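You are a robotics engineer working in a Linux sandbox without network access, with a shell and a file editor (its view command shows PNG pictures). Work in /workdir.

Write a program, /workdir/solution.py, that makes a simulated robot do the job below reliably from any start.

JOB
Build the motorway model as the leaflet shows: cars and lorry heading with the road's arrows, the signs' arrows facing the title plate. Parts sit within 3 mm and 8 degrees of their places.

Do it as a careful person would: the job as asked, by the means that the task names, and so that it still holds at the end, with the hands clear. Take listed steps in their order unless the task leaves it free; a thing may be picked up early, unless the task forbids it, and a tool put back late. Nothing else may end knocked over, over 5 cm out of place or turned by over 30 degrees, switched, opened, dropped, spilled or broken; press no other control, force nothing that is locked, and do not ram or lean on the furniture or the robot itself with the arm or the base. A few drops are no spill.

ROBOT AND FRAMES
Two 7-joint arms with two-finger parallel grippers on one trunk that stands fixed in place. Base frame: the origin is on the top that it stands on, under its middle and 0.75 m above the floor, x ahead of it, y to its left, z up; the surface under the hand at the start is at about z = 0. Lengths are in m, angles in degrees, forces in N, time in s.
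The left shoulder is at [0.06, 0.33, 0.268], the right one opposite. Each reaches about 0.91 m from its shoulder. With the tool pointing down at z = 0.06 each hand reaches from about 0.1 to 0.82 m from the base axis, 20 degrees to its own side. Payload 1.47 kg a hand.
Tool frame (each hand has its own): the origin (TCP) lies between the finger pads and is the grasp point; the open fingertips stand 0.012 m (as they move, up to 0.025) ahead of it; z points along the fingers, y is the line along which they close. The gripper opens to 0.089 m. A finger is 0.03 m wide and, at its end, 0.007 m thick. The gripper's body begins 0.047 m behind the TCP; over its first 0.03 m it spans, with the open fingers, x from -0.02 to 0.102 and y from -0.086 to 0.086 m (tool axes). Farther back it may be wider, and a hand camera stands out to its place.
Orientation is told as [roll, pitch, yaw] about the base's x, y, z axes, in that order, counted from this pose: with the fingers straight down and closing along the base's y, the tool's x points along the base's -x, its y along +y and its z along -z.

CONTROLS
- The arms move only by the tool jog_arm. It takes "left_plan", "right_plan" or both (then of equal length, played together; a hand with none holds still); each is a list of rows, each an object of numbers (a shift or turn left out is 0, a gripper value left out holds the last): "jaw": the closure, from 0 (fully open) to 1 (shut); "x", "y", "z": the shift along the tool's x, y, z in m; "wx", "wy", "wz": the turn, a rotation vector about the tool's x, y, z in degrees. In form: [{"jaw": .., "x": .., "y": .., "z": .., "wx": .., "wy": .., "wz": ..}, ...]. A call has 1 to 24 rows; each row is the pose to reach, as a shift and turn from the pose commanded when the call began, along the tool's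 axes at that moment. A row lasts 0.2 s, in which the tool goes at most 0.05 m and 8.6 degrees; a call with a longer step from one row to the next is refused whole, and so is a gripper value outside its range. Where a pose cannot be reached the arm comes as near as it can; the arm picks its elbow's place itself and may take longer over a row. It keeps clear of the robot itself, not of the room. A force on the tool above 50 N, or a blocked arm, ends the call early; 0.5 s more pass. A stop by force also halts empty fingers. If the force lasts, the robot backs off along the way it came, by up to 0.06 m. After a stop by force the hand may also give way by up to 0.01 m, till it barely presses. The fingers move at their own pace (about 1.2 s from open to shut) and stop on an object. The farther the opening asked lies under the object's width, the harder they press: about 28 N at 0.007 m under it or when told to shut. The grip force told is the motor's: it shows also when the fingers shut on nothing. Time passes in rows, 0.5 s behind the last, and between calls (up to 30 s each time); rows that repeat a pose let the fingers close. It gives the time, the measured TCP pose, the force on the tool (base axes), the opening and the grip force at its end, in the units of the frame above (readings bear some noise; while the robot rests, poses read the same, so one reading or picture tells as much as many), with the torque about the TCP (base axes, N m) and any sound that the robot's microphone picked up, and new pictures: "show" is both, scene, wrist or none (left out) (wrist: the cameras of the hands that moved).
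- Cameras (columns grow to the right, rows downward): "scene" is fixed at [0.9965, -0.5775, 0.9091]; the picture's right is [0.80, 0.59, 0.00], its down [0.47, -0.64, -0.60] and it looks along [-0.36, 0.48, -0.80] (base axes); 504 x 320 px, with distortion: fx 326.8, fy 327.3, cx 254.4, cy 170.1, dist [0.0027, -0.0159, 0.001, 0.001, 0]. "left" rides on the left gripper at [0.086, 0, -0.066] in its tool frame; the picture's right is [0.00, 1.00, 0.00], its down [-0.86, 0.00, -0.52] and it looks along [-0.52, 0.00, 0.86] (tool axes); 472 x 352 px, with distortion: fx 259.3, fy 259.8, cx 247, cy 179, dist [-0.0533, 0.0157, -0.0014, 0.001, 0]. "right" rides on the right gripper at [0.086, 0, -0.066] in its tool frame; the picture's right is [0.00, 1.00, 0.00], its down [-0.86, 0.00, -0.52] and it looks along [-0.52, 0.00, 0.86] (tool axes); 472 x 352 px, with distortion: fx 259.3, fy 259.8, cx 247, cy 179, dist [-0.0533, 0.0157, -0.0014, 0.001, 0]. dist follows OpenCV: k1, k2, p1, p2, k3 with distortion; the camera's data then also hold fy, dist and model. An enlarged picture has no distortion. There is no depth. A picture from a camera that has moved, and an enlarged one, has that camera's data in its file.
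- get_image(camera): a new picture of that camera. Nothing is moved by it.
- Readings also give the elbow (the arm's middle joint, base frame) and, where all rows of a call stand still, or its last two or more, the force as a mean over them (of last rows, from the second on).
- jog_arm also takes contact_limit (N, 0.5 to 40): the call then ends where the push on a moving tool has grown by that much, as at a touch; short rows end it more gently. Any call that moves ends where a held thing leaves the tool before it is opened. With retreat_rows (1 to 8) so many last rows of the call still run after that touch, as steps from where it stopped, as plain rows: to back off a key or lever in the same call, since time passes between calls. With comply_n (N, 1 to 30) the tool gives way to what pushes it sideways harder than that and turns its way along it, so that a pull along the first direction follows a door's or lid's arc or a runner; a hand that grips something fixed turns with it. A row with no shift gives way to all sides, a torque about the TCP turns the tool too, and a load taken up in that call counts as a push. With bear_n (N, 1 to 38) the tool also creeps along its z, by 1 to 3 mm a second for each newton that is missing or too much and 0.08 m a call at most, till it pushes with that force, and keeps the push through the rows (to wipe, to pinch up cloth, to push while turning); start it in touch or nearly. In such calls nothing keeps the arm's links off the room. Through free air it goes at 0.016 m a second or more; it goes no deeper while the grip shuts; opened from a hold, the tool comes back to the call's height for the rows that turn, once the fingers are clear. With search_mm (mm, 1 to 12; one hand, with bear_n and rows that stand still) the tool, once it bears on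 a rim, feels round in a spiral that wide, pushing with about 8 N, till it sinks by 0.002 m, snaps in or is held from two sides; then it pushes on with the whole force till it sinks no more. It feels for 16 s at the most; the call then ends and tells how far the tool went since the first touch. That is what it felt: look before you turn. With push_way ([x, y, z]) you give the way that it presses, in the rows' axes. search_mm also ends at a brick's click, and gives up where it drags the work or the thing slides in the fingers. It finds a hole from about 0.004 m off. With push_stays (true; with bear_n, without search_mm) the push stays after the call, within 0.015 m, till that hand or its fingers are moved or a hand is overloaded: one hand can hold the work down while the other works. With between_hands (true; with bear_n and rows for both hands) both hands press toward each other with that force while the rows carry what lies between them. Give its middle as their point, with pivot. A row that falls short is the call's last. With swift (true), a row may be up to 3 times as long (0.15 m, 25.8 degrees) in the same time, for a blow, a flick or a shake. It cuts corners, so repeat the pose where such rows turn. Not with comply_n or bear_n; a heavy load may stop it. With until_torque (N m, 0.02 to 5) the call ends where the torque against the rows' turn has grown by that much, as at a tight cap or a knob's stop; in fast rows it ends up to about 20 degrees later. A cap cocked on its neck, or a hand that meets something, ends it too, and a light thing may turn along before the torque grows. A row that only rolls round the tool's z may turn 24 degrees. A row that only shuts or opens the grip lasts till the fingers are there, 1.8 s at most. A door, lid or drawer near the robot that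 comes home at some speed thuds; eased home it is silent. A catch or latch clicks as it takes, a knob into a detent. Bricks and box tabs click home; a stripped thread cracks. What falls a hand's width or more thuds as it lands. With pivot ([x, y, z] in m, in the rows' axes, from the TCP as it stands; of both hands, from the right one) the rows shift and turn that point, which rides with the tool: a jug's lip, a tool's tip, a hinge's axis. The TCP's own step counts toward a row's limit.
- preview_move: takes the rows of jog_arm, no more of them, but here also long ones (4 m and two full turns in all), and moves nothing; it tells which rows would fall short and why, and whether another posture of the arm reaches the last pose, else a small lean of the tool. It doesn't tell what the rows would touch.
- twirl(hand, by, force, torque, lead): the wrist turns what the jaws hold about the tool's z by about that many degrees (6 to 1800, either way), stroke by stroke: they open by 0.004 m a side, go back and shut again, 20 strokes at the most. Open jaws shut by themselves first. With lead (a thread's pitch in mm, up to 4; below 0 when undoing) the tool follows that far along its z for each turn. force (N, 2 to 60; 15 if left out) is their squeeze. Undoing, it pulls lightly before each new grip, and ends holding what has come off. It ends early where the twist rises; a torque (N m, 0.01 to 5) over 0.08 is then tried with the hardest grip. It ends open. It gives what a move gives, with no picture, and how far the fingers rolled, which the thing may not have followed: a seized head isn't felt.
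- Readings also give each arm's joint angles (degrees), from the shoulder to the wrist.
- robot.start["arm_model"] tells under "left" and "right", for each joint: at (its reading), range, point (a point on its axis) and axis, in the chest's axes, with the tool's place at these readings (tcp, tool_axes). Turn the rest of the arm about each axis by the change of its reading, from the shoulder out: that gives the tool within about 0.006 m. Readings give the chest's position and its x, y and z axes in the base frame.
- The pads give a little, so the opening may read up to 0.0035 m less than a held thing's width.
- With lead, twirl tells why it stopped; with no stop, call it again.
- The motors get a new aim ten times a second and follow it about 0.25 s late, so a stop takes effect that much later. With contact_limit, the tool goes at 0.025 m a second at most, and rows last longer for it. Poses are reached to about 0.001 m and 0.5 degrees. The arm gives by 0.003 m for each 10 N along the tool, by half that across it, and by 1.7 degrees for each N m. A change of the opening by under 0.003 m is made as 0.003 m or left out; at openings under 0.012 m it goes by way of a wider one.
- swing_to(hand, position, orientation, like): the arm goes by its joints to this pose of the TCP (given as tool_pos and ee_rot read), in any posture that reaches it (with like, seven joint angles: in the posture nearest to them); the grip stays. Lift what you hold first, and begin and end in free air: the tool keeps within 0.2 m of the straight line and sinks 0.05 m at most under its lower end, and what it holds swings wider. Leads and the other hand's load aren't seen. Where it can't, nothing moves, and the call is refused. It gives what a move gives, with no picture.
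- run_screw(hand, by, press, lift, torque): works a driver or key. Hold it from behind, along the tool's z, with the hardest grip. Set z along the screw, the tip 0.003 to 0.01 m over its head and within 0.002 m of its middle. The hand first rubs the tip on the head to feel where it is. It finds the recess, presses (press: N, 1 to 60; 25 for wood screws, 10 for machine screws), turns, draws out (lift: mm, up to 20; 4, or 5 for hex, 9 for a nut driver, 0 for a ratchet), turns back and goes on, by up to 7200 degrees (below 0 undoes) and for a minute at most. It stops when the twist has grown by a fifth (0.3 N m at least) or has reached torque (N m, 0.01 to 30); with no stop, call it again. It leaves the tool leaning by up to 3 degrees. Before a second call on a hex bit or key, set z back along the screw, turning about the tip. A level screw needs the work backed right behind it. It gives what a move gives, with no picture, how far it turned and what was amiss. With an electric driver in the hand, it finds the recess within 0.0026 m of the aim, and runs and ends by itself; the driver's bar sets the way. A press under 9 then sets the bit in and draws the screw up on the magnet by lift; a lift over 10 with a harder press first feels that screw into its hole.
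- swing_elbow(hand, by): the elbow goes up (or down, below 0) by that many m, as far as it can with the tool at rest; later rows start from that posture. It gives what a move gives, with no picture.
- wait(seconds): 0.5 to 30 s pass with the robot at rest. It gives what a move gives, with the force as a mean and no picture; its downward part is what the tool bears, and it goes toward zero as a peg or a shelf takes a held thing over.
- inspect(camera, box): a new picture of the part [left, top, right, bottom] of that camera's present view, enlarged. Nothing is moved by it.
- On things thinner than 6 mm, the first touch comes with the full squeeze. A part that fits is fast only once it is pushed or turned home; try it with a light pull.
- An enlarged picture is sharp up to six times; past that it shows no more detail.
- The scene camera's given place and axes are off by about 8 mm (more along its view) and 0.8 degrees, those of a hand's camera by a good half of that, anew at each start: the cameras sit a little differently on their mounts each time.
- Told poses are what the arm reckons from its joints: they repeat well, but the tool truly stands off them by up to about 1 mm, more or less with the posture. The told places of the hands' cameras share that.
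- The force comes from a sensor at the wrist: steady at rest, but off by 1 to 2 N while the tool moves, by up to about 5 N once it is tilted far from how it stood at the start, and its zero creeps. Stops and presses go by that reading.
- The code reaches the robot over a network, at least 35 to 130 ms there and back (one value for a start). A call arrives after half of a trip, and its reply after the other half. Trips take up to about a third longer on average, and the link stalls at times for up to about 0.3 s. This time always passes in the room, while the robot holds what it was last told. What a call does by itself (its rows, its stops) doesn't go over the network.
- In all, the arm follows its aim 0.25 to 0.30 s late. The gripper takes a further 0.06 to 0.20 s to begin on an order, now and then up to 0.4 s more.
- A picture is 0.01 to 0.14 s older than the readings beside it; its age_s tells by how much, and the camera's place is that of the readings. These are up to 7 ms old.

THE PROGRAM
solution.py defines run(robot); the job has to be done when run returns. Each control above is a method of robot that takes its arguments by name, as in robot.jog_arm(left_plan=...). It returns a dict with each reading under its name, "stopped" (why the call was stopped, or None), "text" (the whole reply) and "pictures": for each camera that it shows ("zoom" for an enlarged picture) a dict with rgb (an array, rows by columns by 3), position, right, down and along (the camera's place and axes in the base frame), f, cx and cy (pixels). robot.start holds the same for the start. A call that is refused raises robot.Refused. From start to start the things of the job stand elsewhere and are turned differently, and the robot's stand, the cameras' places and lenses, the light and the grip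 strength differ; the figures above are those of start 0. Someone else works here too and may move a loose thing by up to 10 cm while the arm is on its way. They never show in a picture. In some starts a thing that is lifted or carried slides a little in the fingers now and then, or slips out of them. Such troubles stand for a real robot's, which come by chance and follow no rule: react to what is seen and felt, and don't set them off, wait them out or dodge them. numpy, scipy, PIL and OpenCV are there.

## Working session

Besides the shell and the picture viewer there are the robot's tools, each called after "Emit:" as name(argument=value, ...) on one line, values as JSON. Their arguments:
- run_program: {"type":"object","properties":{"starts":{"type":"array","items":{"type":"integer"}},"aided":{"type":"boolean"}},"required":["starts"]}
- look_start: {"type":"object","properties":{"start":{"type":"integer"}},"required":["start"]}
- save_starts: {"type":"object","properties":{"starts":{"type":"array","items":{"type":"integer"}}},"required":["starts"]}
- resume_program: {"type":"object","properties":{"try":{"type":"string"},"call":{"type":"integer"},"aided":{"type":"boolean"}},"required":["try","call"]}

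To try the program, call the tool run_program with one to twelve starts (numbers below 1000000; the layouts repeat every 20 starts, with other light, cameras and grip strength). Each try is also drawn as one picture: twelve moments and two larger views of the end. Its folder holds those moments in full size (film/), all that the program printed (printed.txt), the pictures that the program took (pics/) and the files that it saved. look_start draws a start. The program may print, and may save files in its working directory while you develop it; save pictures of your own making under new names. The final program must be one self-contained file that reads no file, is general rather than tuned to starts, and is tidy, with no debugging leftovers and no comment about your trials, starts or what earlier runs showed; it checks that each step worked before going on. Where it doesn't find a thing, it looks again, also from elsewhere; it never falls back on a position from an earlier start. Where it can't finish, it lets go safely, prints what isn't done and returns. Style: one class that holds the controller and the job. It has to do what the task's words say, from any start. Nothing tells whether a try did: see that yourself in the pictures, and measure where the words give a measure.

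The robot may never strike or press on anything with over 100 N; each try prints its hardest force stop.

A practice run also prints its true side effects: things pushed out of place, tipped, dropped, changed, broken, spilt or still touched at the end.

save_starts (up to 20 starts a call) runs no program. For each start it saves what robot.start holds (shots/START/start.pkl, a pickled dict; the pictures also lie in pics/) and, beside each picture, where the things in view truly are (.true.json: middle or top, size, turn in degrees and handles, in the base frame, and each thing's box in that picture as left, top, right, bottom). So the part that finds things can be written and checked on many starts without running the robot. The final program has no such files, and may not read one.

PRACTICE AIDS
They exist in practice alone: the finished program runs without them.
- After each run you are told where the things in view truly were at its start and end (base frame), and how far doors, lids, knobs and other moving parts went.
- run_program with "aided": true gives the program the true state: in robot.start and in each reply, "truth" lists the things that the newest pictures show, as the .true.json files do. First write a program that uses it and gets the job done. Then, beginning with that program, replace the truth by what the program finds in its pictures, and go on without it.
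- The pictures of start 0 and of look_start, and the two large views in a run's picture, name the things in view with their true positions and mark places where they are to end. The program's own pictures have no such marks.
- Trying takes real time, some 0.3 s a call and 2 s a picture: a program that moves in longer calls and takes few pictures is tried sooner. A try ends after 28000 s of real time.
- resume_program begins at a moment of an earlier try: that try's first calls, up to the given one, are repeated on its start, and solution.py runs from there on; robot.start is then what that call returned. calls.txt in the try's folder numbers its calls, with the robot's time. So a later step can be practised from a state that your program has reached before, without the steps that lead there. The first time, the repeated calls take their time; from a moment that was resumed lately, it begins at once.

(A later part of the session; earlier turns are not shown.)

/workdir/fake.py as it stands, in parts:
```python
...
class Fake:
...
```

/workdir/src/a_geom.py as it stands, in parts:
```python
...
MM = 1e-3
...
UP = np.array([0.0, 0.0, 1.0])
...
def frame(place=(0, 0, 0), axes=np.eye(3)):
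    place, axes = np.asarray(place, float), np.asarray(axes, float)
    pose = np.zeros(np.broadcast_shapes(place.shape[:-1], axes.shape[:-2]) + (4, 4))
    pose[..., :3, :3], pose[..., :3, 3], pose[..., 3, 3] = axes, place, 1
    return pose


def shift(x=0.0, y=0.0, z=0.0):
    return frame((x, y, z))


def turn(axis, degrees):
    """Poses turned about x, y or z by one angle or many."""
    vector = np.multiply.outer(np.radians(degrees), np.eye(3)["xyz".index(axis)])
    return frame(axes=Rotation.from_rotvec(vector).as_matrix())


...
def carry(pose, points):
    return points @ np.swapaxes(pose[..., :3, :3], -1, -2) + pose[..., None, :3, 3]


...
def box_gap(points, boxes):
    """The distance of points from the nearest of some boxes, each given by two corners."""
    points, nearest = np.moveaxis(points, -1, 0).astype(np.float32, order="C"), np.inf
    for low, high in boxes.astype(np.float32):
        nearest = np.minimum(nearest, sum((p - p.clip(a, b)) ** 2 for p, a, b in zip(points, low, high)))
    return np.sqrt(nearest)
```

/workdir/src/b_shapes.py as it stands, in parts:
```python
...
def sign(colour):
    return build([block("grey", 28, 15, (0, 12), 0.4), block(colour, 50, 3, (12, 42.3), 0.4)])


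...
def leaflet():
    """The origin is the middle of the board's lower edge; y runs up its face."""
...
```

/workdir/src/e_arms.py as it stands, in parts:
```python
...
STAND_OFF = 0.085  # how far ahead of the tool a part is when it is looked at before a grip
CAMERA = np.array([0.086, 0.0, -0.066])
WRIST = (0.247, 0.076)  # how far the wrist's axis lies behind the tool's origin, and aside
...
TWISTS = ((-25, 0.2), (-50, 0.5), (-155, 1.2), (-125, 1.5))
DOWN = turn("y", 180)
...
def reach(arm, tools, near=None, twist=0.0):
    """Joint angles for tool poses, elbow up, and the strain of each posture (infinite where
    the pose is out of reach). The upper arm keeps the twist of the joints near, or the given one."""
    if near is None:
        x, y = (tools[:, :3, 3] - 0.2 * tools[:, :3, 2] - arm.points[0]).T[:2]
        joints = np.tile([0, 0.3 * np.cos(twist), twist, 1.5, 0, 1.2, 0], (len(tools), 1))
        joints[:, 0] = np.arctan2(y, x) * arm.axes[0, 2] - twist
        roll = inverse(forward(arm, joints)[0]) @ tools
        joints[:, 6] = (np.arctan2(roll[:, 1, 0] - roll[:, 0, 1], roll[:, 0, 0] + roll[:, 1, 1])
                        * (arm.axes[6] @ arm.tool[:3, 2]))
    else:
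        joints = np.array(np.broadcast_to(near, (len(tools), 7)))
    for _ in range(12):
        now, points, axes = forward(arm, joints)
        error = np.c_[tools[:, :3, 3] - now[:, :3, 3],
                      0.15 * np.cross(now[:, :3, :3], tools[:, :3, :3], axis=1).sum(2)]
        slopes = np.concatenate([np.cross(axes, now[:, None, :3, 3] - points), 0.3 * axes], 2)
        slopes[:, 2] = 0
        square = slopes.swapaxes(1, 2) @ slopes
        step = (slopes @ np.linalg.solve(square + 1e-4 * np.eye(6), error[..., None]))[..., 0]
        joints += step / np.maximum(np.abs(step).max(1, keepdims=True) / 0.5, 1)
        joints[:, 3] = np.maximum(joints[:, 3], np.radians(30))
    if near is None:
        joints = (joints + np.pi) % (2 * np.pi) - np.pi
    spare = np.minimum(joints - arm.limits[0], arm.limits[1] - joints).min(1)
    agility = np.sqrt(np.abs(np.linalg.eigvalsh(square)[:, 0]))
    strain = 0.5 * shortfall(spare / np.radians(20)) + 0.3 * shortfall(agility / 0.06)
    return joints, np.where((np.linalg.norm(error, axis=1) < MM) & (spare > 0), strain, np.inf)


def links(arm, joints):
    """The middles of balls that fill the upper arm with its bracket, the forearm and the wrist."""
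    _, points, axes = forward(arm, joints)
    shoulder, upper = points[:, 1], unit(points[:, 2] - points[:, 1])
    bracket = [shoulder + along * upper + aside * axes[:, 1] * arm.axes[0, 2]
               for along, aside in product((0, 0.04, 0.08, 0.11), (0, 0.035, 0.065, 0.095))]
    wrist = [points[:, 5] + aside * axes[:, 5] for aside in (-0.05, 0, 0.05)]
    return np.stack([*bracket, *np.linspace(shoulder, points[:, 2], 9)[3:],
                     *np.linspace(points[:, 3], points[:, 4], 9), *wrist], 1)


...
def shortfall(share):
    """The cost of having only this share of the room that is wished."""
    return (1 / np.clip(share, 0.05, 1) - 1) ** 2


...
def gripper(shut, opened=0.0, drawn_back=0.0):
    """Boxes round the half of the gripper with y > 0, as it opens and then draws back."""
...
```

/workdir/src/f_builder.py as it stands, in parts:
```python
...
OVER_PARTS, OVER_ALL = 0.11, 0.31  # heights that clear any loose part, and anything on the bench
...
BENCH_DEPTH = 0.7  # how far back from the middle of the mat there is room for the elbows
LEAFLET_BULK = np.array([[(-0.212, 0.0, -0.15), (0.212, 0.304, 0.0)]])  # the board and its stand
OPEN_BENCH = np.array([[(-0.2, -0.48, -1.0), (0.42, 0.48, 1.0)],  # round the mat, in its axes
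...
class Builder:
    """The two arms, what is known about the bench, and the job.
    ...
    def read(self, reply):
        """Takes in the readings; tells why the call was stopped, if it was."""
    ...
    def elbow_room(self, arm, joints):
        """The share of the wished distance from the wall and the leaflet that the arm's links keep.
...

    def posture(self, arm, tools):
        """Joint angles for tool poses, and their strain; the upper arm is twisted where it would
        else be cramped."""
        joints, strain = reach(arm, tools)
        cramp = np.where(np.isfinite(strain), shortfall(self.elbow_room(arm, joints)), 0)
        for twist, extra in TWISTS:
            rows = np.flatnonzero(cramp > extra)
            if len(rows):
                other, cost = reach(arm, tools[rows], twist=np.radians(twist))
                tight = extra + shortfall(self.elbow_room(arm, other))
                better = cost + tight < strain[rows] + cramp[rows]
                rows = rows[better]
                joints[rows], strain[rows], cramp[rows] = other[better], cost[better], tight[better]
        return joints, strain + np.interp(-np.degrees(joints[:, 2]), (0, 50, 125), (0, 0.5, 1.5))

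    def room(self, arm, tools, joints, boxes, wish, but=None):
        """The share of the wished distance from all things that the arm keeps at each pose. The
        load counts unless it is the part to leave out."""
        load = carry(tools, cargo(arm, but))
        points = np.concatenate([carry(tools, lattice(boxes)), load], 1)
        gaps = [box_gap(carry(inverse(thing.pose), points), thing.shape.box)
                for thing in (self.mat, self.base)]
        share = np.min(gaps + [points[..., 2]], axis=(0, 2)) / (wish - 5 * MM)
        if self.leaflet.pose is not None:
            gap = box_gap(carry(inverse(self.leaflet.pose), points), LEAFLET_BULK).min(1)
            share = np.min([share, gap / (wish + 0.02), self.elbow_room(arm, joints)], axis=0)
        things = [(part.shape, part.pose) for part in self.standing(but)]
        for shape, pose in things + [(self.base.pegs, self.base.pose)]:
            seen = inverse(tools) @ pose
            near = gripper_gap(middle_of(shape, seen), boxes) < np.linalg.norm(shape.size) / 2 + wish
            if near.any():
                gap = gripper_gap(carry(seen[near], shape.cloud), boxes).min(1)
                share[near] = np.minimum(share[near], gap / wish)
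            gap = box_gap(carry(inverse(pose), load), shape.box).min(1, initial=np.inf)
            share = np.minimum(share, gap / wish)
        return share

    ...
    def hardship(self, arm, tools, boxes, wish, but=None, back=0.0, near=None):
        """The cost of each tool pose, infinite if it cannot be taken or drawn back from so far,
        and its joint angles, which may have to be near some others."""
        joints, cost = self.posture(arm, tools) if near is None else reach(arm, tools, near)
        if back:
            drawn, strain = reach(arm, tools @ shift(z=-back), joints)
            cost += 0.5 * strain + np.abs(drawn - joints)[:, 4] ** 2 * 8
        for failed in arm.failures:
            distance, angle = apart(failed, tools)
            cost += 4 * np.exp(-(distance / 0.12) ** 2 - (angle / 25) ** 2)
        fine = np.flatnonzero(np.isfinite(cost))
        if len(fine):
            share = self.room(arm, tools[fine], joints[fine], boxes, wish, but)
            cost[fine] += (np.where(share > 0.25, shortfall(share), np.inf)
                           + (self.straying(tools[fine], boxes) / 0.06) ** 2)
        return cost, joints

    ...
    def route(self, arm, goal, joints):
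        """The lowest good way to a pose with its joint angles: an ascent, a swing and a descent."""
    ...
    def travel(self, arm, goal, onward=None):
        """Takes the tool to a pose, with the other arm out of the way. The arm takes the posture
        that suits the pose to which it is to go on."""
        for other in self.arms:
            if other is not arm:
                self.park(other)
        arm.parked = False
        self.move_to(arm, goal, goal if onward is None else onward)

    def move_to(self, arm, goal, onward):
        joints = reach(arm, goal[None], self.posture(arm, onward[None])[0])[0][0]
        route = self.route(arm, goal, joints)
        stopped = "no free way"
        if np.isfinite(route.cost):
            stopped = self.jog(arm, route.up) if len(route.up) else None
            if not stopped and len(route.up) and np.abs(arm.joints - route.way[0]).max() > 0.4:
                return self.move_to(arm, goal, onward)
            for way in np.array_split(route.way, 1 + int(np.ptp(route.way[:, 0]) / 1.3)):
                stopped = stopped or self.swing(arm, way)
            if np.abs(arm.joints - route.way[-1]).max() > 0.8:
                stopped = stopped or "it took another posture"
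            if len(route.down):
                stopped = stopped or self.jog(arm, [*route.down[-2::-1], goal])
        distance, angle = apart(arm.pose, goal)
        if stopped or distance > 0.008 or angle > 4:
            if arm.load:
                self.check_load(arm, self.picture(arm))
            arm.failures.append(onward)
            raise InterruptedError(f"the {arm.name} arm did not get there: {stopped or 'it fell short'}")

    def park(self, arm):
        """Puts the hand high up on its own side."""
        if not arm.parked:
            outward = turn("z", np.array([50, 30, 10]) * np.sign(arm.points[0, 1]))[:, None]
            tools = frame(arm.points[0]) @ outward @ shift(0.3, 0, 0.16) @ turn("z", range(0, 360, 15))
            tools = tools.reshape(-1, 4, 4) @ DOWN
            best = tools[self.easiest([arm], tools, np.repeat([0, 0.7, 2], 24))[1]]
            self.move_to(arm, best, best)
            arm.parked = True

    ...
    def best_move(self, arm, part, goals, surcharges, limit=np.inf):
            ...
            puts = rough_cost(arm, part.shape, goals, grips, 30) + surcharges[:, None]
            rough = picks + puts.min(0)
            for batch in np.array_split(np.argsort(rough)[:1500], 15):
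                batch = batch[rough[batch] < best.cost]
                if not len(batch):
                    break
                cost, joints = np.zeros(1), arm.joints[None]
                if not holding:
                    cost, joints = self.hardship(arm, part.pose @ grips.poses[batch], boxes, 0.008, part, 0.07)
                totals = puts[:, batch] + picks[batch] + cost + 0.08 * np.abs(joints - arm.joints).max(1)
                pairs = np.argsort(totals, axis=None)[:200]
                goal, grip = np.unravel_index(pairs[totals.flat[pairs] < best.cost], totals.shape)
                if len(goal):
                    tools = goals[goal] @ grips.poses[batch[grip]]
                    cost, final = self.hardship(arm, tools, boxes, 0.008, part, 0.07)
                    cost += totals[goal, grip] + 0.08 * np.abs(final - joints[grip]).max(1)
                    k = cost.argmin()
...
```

```bash
cd /workdir && cat > ed.py <<'E'
def sub(f,a,b,n=1):
    s=open('/workdir/src/'+f).read(); assert s.count(a)>=1,(f,a); assert n==0 or s.count(a)==n,(f,a,s.count(a)); open('/workdir/src/'+f,'w').write(s.replace(a,b))
def between(f,a,b,new):
    s=open('/workdir/src/'+f).read(); assert s.count(a)==1,(a,s.count(a)); i=s.index(a); j=s.index(b,i); open('/workdir/src/'+f,'w').write(s[:i]+new+s[j:])
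E
python3 - <<'E'
from ed import *
sub('e_arms.py','''the pose is out of reach). The upper arm keeps the twist of the joints near, or the given one."""''',
'''the pose is out of reach). They change as little as may be from the joints near, as they do in
    rows; without these, the upper arm has the given twist."""''')
sub('e_arms.py','        slopes[:, 2] = 0\n','        slopes[:, 2] *= near is not None\n')
sub('e_arms.py','''    """The middles of balls that fill the upper arm with its bracket, the forearm and the wrist."""''',
'''    """The middles of balls that fill the upper arm, the underside of its bracket, the forearm and
    the wrist."""''')
sub('e_arms.py','bracket = [shoulder + along * upper + aside * axes[:, 1] * arm.axes[0, 2]','bracket = [shoulder - 0.018 * UP + along * upper + aside * axes[:, 1] * arm.axes[0, 2]')
sub('e_arms.py','CAMERA = ','DRAW_BACK = 0.075  # about how far the tool then is from the grip\nCAMERA = ')
between('f_builder.py','    def posture(self, arm, tools):','    def room(self','''    def stance(self, arm, tools, back, near=None, twist=0.0):
        """Joint angles for tool poses, with their strain and elbow room. These count also where
        the tool is drawn back so far."""
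        joints, strain = reach(arm, tools, near, np.radians(twist))
        share = self.elbow_room(arm, joints)
        if back:
            drawn, extra = reach(arm, tools @ shift(z=-back), joints)
            strain += 0.5 * extra + 8 * (drawn - joints)[:, 4] ** 2
            share = np.minimum(share, self.elbow_room(arm, drawn))
        return joints, strain, share

    def posture(self, arm, tools, back):
        """The best stance for each tool pose; the upper arm is twisted where it would else be
        cramped."""
        joints, strain, share = self.stance(arm, tools, back)
        for twist, extra in TWISTS:
            rows = np.flatnonzero(np.isfinite(strain) & (shortfall(share) > extra))
            if len(rows):
                other, cost, spare = self.stance(arm, tools[rows], back, twist=twist)
                better = cost + extra + shortfall(spare) < strain[rows] + shortfall(share[rows])
                rows = rows[better]
                joints[rows], strain[rows], share[rows] = other[better], cost[better] + extra, spare[better]
        return joints, strain, share

''')
between('f_builder.py','        joints, cost = self.posture(arm, tools) if near is None','        for failed in arm.failures','''        joints, cost, elbow = (self.posture(arm, tools, back) if near is None else
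                               self.stance(arm, tools, back, near))
''')
sub('f_builder.py','            share = self.room(arm, tools[fine], joints[fine], boxes, wish, but)\n','            share = np.minimum(elbow[fine], self.room(arm, tools[fine], joints[fine], boxes, wish, but))\n')
sub('f_builder.py','part, 0.07)','part, DRAW_BACK)',2)
sub('f_builder.py','''        self.move_to(arm, goal, goal if onward is None else onward)

    def move_to(self, arm, goal, onward):
        joints = reach(arm, goal[None], self.posture(arm, onward[None])[0])[0][0]
''','''        self.move_to(arm, goal, onward)

    def move_to(self, arm, goal, onward=None):
        final, back = (goal, 0) if onward is None else (onward, DRAW_BACK)
        joints = reach(arm, goal[None], self.posture(arm, final[None], back)[0])[0][0]
''')
sub('f_builder.py','            arm.failures.append(onward)','            arm.failures.append(final)')
sub('f_builder.py','self.move_to(arm, best, best)','self.move_to(arm, best)')
sub('f_builder.py','''        share = np.min(gaps + [points[..., 2]], axis=(0, 2)) / (wish - 5 * MM)
''','''        share = np.min(gaps + [points[..., 2]], axis=(0, 2)) / (wish - 5 * MM)
        mirror = [1, -np.sign(arm.points[0, 1]), 1]
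        share = np.minimum(share, box_gap(points * mirror, OTHER_ARM).min(1) / 0.04)
''')
sub('f_builder.py','LEAFLET_BULK = ','OTHER_ARM = np.array([[(-0.1, 0.19, 0.0), (0.21, 0.7, 0.7)]])  # the room that the left arm is parked in\nLEAFLET_BULK = ')
E
cat > t_route.py <<'E'
from dev import *
from fake import Fake
import dev
rng=np.random.default_rng(0)
for k in map(int,sys.argv[1].split(',')):
    r=Fake(k); b=Builder(r); b.base.pose,b.mat.pose,b.leaflet.pose,b.lowest=r.base,r.mat,r.leaf,OVER_PARTS
    for p in b.parts:
        q=next(q for q in r.parts if q.name==p.name and not hasattr(q,'u')); q.u=1; p.pose=q.pose
    bad=0; n=0; costs=[]
    for a in b.arms:
        a.opening=.04
        N=3000; P=carry(b.mat.pose,np.c_[rng.uniform(-.22,.2,N),rng.uniform(-.46,.46,N),rng.uniform(.06,.12,N)])
        T=frame(P)@turn('z',rng.uniform(0,360,N))@turn('y',rng.uniform(0,55,N))@turn('z',rng.choice([0,180],N)+rng.normal(0,15,N))@DOWN
        c,J=b.hardship(a,T,gripper(.04),.008,None,0.02); ok=np.flatnonzero(c<6); tw=ok[np.abs(J[ok,2])>.1]
        print(k,a.name,'ok',len(ok),'twisted',len(tw),np.unique(np.degrees(J[tw,2]).round(),return_counts=True))
        for i,j in zip(np.r_[rng.choice(ok,15),rng.choice(tw if len(tw) else ok,15)],rng.choice(ok,30)):
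            a.pose,a.joints=T[i],J[i]; rt=b.route(a,T[j],J[j]); n+=1; costs.append(rt.cost)
            if not rt.cost<30: bad+=1; print('   cost %.0f'%rt.cost,np.degrees(J[i]).round(),np.degrees(J[j]).round())
    print('layout',k,'bad',bad,'of',n,np.percentile(costs,[50,90]).round(1))
E
python3 t_route.py 15,2 & python3 t_route.py 19,4 > o1.txt; wait; cat o1.txt
```

```text
15 left ok 888 twisted 4 (array([-155., -125.,  -25.]), array([1, 2, 1]))
   cost inf [-160.  -39. -125.  107.  -67.   91.  132.] [ 34.  32.   0.  99.  -3.  50. 107.]
   cost inf [-149.  -57. -125.   83.  -68.  104.  155.] [ 27.  20.   0. 112.  -1.  47.  77.]
   cost inf [-160.  -39. -125.  107.  -67.   91.  132.] [ 58.  54.   0.  64. -41.  74. -55.]
   cost inf [-160.  -39. -125.  107.  -67.   91.  132.] [  38.   34.    0.  108. -111.   28.  -39.]
   cost inf [-160.  -39. -125.  107.  -67.   91.  132.] [  17.   45.    0.   73.   -1.   60. -159.]
   cost inf [-149.  -57. -125.   83.  -68.  104.  155.] [ 27.   9.   0. 131.  -1.  50.  -8.]
   cost inf [-160.  -39. -125.  107.  -67.   91.  132.] [  19.   37.    0.   89.    5.   65. -169.]
   cost inf [-160.  -39. -125.  107.  -67.   91.  132.] [ 25.   8.   0. 140.  60.  14. -99.]
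   cost inf [-149.  -57. -125.   83.  -68.  104.  155.] [ 33.  37.   0.  83.   3.  83. 170.]
15 right ok 2052 twisted 337 (array([-155., -125.,  -50.,  -25.]), array([ 78,   3,  24, 232]))
layout 15 bad 9 of 60 [1.1 nan]
2 left ok 1664 twisted 353 (array([-155., -125.,  -50.,  -25.]), array([ 74,  24,  23, 232]))
   cost inf [-168.  -59. -155.   63.  -55.  100.  125.] [ 74.  70. -50.  44.  72.  68. 109.]
   cost inf [ 13.  45. -50.  96.  48. 101.  19.] [-158.  -67. -155.   47.   12.   83.   67.]
2 right ok 1641 twisted 32 (array([-155., -125.,  -50.,  -25.]), array([ 3,  6, 10, 13]))
   cost inf [-161.  -62. -125.   92. -103.   11.   63.] [ -13.    9.    0.  134.  -11.   36. -117.]
   cost inf [-145.  -84. -125.   56.  -84.   12.   39.] [ 48.  49.   0.  76.  37.  28. 110.]
layout 2 bad 4 of 60 [1.4 6.9]
19 left ok 1574 twisted 31 (array([-155., -125.,  -50.,  -25.]), array([10,  1,  1, 19]))
   cost inf [ 61.  15.   0. 121.  -1.  44. -40.] [ 60.  21.   0. 117.  61.  41.  63.]
   cost inf [-165.  -64. -155.   48.    3.   81. -107.] [ 51.  44.   0.  72.  -0.  65. 161.]
   cost inf [-158.  -71. -155.   35.  -17.   78.   96.] [ 40.  24.   0. 113. -26.  43. 119.]
   cost inf [-165.  -68. -155.   44.    4.   89. -127.] [ 40.   1.   0. 139.   3.  31. -28.]
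19 right ok 1665 twisted 818 (array([-155., -125.,  -50.,  -25.]), array([203,  58, 167, 390]))
   cost inf [-150.  -50. -155.   74.    1.   79. -143.] [ 147.  -38. -155.   87.  -11.   62.   54.]
   cost inf [ 21.   4. -25. 141.   6.  25.  -6.] [-156.  -55. -155.   63.  -23.   68.  -32.]
   cost inf [ 26. -28. -50. 162. -13.  21. -60.] [-144.  -49. -155.   75.    9.   71. -117.]
layout 19 bad 7 of 60 [1.3 nan]
4 left ok 911 twisted 1 (array([-155.]), array([1]))
   cost inf [-126.  -77. -155.   44.  -47.   20.   37.] [  45.  -14.    0.  155.  -29.   39. -102.]
   cost inf [-126.  -77. -155.   44.  -47.   20.   37.] [ 44.  64.   0.  51. -48.  67. -67.]
   cost inf [-126.  -77. -155.   44.  -47.   20.   37.] [ 49.  23.   0. 108.   9.  78.  -9.]
   cost inf [-126.  -77. -155.   44.  -47.   20.   37.] [  39.  -12.    0.  154.  -25.   27. -127.]
   cost inf [-126.  -77. -155.   44.  -47.   20.   37.] [ 53.  25.   0. 104.  14.  43. 122.]
   cost inf [-126.  -77. -155.   44.  -47.   20.   37.] [ 30.  20.   0. 110.   2.  50. 139.]
   cost inf [-126.  -77. -155.   44.  -47.   20.   37.] [ 31.  24.   0. 154.  -8. -52.  27.]
   cost inf [-126.  -77. -155.   44.  -47.   20.   37.] [  12.   57.    0.   64.   35.   99. -105.]
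   cost inf [-126.  -77. -155.   44.  -47.   20.   37.] [  20.   43.    0.   84.   -4.   41. -165.]
   cost inf [-126.  -77. -155.   44.  -47.   20.   37.] [ 57.  10.   0. 132. -28.  63. -43.]
   cost inf [-126.  -77. -155.   44.  -47.   20.   37.] [ 34.  44.   0.  74.   9.  58. 128.]
   cost inf [-126.  -77. -155.   44.  -47.   20.   37.] [ 52.  78.   0.  33.  54.  51. -87.]
   cost inf [-126.  -77. -155.   44.  -47.   20.   37.] [35. 54.  0. 57.  4. 70. 76.]
   cost inf [-126.  -77. -155.   44.  -47.   20.   37.] [ 40.  12.   0. 132. -24.  39. 140.]
   cost inf [-126.  -77. -155.   44.  -47.   20.   37.] [ 38.  38.   0.  85. -18. 100. -13.]
4 right ok 2086 twisted 540 (array([-155., -125.,  -50.,  -25.]), array([125,   3,  78, 334]))
layout 4 bad 15 of 60 [1.3 nan]
numpy/lib/_function_base_impl.py:4671: RuntimeWarning: invalid value encountered in subtract
  diff_b_a = subtract(b, a)
numpy/lib/_function_base_impl.py:4671: RuntimeWarning: invalid value encountered in subtract
  diff_b_a = subtract(b, a)
```

```bash
cd /workdir && ls && wc -l src/* && cat src/e_arms.py
```

```text
basefit0.pkl
basefit1.pkl
basefit2.pkl
cal.pkl
cl.py
cols2.pkl
cols_009_start20.pkl
cols_009_start23.pkl
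colstat.pkl
colstat.py
colstat2.py
dev.py
devcfg.py
ed.py
endv.py
errs.py
ex1.py
ex2.py
exlib.py
f3.txt
f4.txt
f5.txt
fake.py
fitbase.py
fitbase2.py
fitparts.py
fk
geo.py
leaves.pkl
lg.sh
mk.sh
mont.py
null.pkl
o1.txt
o2.txt
old1
old2
parts.pkl
pics
probe_tail.py
runs
shots
snap
snap_0300
snapsrc
solution.py
src
start0
t1.py
t2.py
t3.py
t_arm.py
t_b3.py
t_beam.py
t_beam2.py
t_big.py
t_car.py
t_col.py
t_col2.py
t_drift.py
t_hull.py
t_ik.py
t_leaf.py
t_mark.py
t_null.py
t_route.py
t_scene.py
t_search.py
t_sh.py
t_tree.py
t_tw.py
t_wrap.py
tail.py
truth.py
v
vw.py
   240 src/a_geom.py
   164 src/b_shapes.py
   171 src/c_vision.py
   274 src/d_search.py
   241 src/e_arms.py
   963 src/f_builder.py
  2053 total


# ---------------------------------------------------------------- arms and grippers

FULL_OPENING = 0.089
PLAY = 0.011  # how much wider than a part the fingers open
STAND_OFF = 0.085  # how far ahead of the tool a part is when it is looked at before a grip
DRAW_BACK = 0.075  # about how far the tool then is from the grip
CAMERA = np.array([0.086, 0.0, -0.066])
WRIST = (0.247, 0.076)  # how far the wrist's axis lies behind the tool's origin, and aside
ARM_LENGTH = 0.643
LINK_RADIUS = 0.048
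# Twists of the upper arm, with their costs. The last two turn the shoulder right round.
TWISTS = ((-25, 0.2), (-50, 0.5), (-155, 1.2), (-125, 1.5))
DOWN = turn("y", 180)
# Boxes round the gripper's body, the wrist and the camera (mm, tool axes, the half with y > 0).
BODY = [((-27, 0, -100), (27, 54, -47)), ((-40, 0, -165), (40, 55, -100)),
        ((-46, 0, -290), (46, 46, -165)), ((-62, 0, -127), (-34, 20, -83)),
        ((70, 0, -106), (114, 20, -63)), ((27, 0, -135), (90, 10, -90))]


def arm_model(start, name):
    """An arm at the start. Its camera is told to sit at the mount; the lens is the pose of the
    true camera in the told one's axes."""
    model = start["arm_model"][name]
    chest = frame(start["chest position"], np.transpose(start["chest axes"]))
    tool = chest @ frame(model["tcp"], Rotation.from_matrix(np.transpose(model["tool_axes"])).as_matrix())
    return Record(name=name, zero=np.radians(model["at"]), limits=np.radians(model["range"]).T,
                  points=carry(chest, np.array(model["point"])),
                  axes=unit(np.array(model["axis"]) @ chest[:3, :3].T), tool=tool,
                  mount=inverse(tool) @ camera_pose(start["pictures"][name]), lens=np.eye(4),
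                  cast=np.zeros(2), sightings=0, aim=tool, load=None, regrip=False, parked=False,
                  failures=[])


def forward(arm, joints):
    """For rows of joint angles: the tool's pose, and a point and the axis of each joint."""
    turns = ((joints - arm.zero)[..., None] * arm.axes).reshape(-1, 3)
    turns = Rotation.from_rotvec(turns).as_matrix().reshape(-1, 7, 3, 3)
    axes, place = np.tile(np.eye(3), (len(joints), 1, 1)), np.zeros(3)
    points, directions = [], []
    for k in range(7):
        points.append(axes @ arm.points[k] + place), directions.append(axes @ arm.axes[k])
        axes = axes @ turns[:, k]
        place = points[-1] - axes @ arm.points[k]
    return frame(place, axes) @ arm.tool, np.stack(points, 1), np.stack(directions, 1)


def reach(arm, tools, near=None, twist=0.0):
    """Joint angles for tool poses, elbow up, and the strain of each posture (infinite where
    the pose is out of reach). They change as little as may be from the joints near, as they do in
    rows; without these, the upper arm has the given twist."""
    if near is None:
        x, y = (tools[:, :3, 3] - 0.2 * tools[:, :3, 2] - arm.points[0]).T[:2]
        joints = np.tile([0, 0.3 * np.cos(twist), twist, 1.5, 0, 1.2, 0], (len(tools), 1))
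        joints[:, 0] = np.arctan2(y, x) * arm.axes[0, 2] - twist
        roll = inverse(forward(arm, joints)[0]) @ tools
        joints[:, 6] = (np.arctan2(roll[:, 1, 0] - roll[:, 0, 1], roll[:, 0, 0] + roll[:, 1, 1])
                        * (arm.axes[6] @ arm.tool[:3, 2]))
    else:
        joints = np.array(np.broadcast_to(near, (len(tools), 7)))
    for _ in range(12):
        now, points, axes = forward(arm, joints)
        error = np.c_[tools[:, :3, 3] - now[:, :3, 3],
                      0.15 * np.cross(now[:, :3, :3], tools[:, :3, :3], axis=1).sum(2)]
        slopes = np.concatenate([np.cross(axes, now[:, None, :3, 3] - points), 0.3 * axes], 2)
        slopes[:, 2] *= near is not None
        square = slopes.swapaxes(1, 2) @ slopes
        step = (slopes @ np.linalg.solve(square + 1e-4 * np.eye(6), error[..., None]))[..., 0]
        joints += step / np.maximum(np.abs(step).max(1, keepdims=True) / 0.5, 1)
        joints[:, 3] = np.maximum(joints[:, 3], np.radians(30))
    if near is None:
        joints = (joints + np.pi) % (2 * np.pi) - np.pi
    spare = np.minimum(joints - arm.limits[0], arm.limits[1] - joints).min(1)
    agility = np.sqrt(np.abs(np.linalg.eigvalsh(square)[:, 0]))
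    strain = 0.5 * shortfall(spare / np.radians(20)) + 0.3 * shortfall(agility / 0.06)
    return joints, np.where((np.linalg.norm(error, axis=1) < MM) & (spare > 0), strain, np.inf)


def links(arm, joints):
    """The middles of balls that fill the upper arm, the underside of its bracket, the forearm and
    the wrist."""
    _, points, axes = forward(arm, joints)
    shoulder, upper = points[:, 1], unit(points[:, 2] - points[:, 1])
    bracket = [shoulder - 0.018 * UP + along * upper + aside * axes[:, 1] * arm.axes[0, 2]
               for along, aside in product((0, 0.04, 0.08, 0.11), (0, 0.035, 0.065, 0.095))]
    wrist = [points[:, 5] + aside * axes[:, 5] for aside in (-0.05, 0, 0.05)]
    return np.stack([*bracket, *np.linspace(shoulder, points[:, 2], 9)[3:],
                     *np.linspace(points[:, 3], points[:, 4], 9), *wrist], 1)


def cargo(arm, but=None):
    """Points on what the arm holds, in tool axes, unless that is the part to leave out."""
    if arm.load is None or arm.load is but:
        return np.zeros((0, 3))
    cloud = arm.load.shape.cloud
    return carry(arm.held, cloud[::len(cloud) // 150 + 1])


def shortfall(share):
    """The cost of having only this share of the room that is wished."""
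    return (1 / np.clip(share, 0.05, 1) - 1) ** 2


def fingertip(opening):
    """How far the fingertips stand ahead of the tool's origin."""
    return np.sqrt(0.055 ** 2 - (opening / 2 - 0.009) ** 2) - 0.0297


def finger_boxes(opening):
    """Boxes round one finger, from its pad back to its knuckle."""
    half, tip = opening / 2 / MM, fingertip(opening) / MM
    knuckle = 38 + 55 * np.sin(np.arcsin((half - 9) / 55) + 0.54)
    return np.array([((-16, half, tip - 41), (16, half + 7, tip)),
                     ((-9, half, tip - 41), (9, half + 13, tip - 9)),
                     ((-15, half, tip - 75), (15, half + 18, tip - 39)),
                     ((-8, half, tip - 75), (8, half + 33, tip - 46)),
                     ((-8, half, -90), (8, knuckle, tip - 57))]) * MM


def gripper(shut, opened=0.0, drawn_back=0.0):
    """Boxes round the half of the gripper with y > 0, as it opens and then draws back."""
    one, two = finger_boxes(shut), finger_boxes(max(opened, shut))
    fingers = np.stack([np.minimum(one, two)[:, 0], np.maximum(one, two)[:, 1]], 1)
    boxes = np.concatenate([fingers, np.array(BODY) * MM])
    boxes[:, 0, 2] -= drawn_back
    return boxes


def lattice(boxes):
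    """Points on the gripper's boxes and on their mirror images."""
    points = np.concatenate([
        list(product(*[np.linspace(a, b, 2 + int((b - a) / step)) for a, b in box.T]))
        for box, step in zip(boxes, [0.02] + [0.06] * len(boxes))])
    return np.concatenate([points, points * [1, -1, 1]])


def gripper_gap(points, boxes):
    """The distance of points, in tool axes, from the gripper."""
    return box_gap(np.where([False, True, False], np.abs(points), points), boxes)


@lru_cache(None)
def fingers(millimetres):
    """The shape of both fingers at this opening, as far as they block the camera."""
    return build([block("dark", x, sorted(side * y), z) for side in (1, -1)
                  for x, y, z in finger_boxes(millimetres * MM).swapaxes(1, 2) / MM], (), 10, 20)


def grips_of(kind):
    """For each pair of faces of a kind of part: its width, how far the fingers open for it, the
    tool's poses in the part's axes and the cost of each."""
    if kind.grips is None:
        kind.grips = []
        for hold in kind.holds:
            width = hold[1] * MM
            opened = max(width + PLAY, 0.016)
            poses, costs = map(np.concatenate, zip(*[
                grips_at(kind.shape, hold, opened, tilt, flip)
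                for tilt, flip in product(range(-180, 180, 15), (0, 180))]))
            kind.grips += [Record(width=width, opened=opened, poses=turned @ poses, costs=costs)
                           for turned in kind.turns[:(kind.folds + 1) // 2]]
    return kind.grips


def grips_at(shape, hold, opened, tilt, flip):
    """Grips from one direction; they cost more as the pads get less of the faces, or get them
    off balance."""
    name, width, one, two, extra = hold
    axis = "xyz".index(name)
    face = np.array(list(product(*[np.linspace(a, b, 2 + int((b - a) / 2.5)) for a, b in (one, two)])))
    face = np.insert(face, axis, width / 2 if name == "z" else 0, 1)
    across = {"x": turn("z", 90), "y": np.eye(4), "z": turn("x", 90)}[name]
    axes = (across @ turn("y", 180 + tilt) @ turn("z", flip))[:3, :3]
    x, _, z = ((face - face.mean(0)) @ axes).T
    steps = int((x.max() + 10) / 6)
    aside, depth = np.array(list(product(
        np.arange(-steps, steps + 1) * 6.0,
        np.arange(z.min() + 2.5, z.max() + 13, max(1.5, z.max() / 6))))).T
    bite = np.minimum(15 - np.abs(x - aside[:, None]), depth[:, None] - z)
    touch = (bite > 0) & (depth[:, None] - z < 40)
    count = np.maximum(touch.sum(1), 1)
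    most = len(face) * min(1, 30 / (one[1] - one[0])) * min(1, 40 / (two[1] - two[0]))
    lever = np.linalg.norm(touch @ face[:, :2] / count[:, None], axis=1)
    cost = (extra + 1.2 * np.maximum(1 - count / most, 0) + (lever / 20) ** 2
            + (3.5 / np.maximum((bite * touch).max(1), 0.1)) ** 2
            + 0.3 * ((touch @ x / count - aside) / 15) ** 2 + 0.004 * np.abs(depth))
    places = (face.mean(0) + np.outer(aside, axes[:, 0]) + np.outer(depth, axes[:, 2])) * MM
    cheap = cost < extra + 4
    poses = frame(places[cheap] - fingertip(width * MM) * axes[:, 2], axes)
    cloud = carry(inverse(poses), shape.cloud[::len(shape.cloud) // 300 + 1])
    free = ((gripper_gap(cloud - 2 * MM * UP, gripper((width + 2) * MM, opened)).min(1) > 0)
            & (gripper_gap(cloud, gripper(opened, opened, STAND_OFF)).min(1) > 2 * MM))
    return poses[free], cost[cheap][free]


def rough_cost(arm, shape, poses, grips, easy_tilt):
    """A first cost of each grip on a part at each of some poses: the tool's tilt, and infinite
    where the fingers would be in the floor or the wrist too far from the shoulder."""
    upward = np.einsum("pi,gij->pgj", poses[:, 2], grips.poses)
    tilt = np.degrees(np.arccos(np.clip(-upward[..., 2], -1, 1)))
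    lowest = (upward[..., 3] + fingertip(grips.width) * upward[..., 2]
              - 0.016 * np.abs(upward[..., 0]) - grips.opened / 2 * np.abs(upward[..., 1]))
    floor = carry(poses, shape.corners)[..., 2].min(1, keepdims=True)
    span = (carry(inverse(poses), arm.points[:1])
            - grips.poses[:, :3, 3] + WRIST[0] * grips.poses[:, :3, 2])
    along = (span * grips.poses[:, :3, 2]).sum(-1)
    across = np.sqrt(np.maximum((span ** 2).sum(-1) - along ** 2, 0)) - WRIST[1]
    possible = (tilt < 75) & (lowest > floor + 0.7 * MM) & (np.hypot(along, across) < ARM_LENGTH)
    return np.where(possible, (tilt / easy_tilt) ** 2, np.inf)


def stand_off(shape, grip):
    """The grip, drawn back to where the camera has a good view of the part."""
    return grip @ shift(z=middle_of(shape, inverse(grip))[2] - STAND_OFF)


def viewpoints(targets, distances, slants, step=15):
    """Tool poses from which the camera has one of the targets in the middle of its picture."""
    sights = turn("z", np.arange(0, 360, step))[:, None] @ DOWN @ turn("y", 28 - np.array(slants))
    middles = CAMERA + np.outer(distances, turn("y", -28)[:3, 2])
    poses = frame(np.reshape(targets, (-1, 1, 1, 3))) @ sights.reshape(-1, 1, 4, 4) @ frame(-middles)
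    return poses.reshape(-1, 4, 4)


def in_survey_view(points):
    """Whether points, in the camera's axes, lie well within a survey picture and clear of the
    open fingers."""
    x, y = np.moveaxis(points[..., :2] / np.maximum(points[..., 2:], MM), -1, 0)
    return (np.abs(x) < 0.6) & (np.abs(y) < 0.44) & ((y < 0.1) | (np.abs(x) < 0.35 + y / 3))


def in_steps(start, poses, length, degrees=8):
    """The way from a pose through some others, in steps short enough for a row."""
    steps = []
    for pose in poses:
        distance, angle = apart(start, pose)
        count = int(max(distance / length, angle / degrees)) + 1
        steps += list(nudged(start, np.outer(np.arange(1, count + 1) / count, offset(start, pose))))
        start = pose
    return np.array(steps)
```

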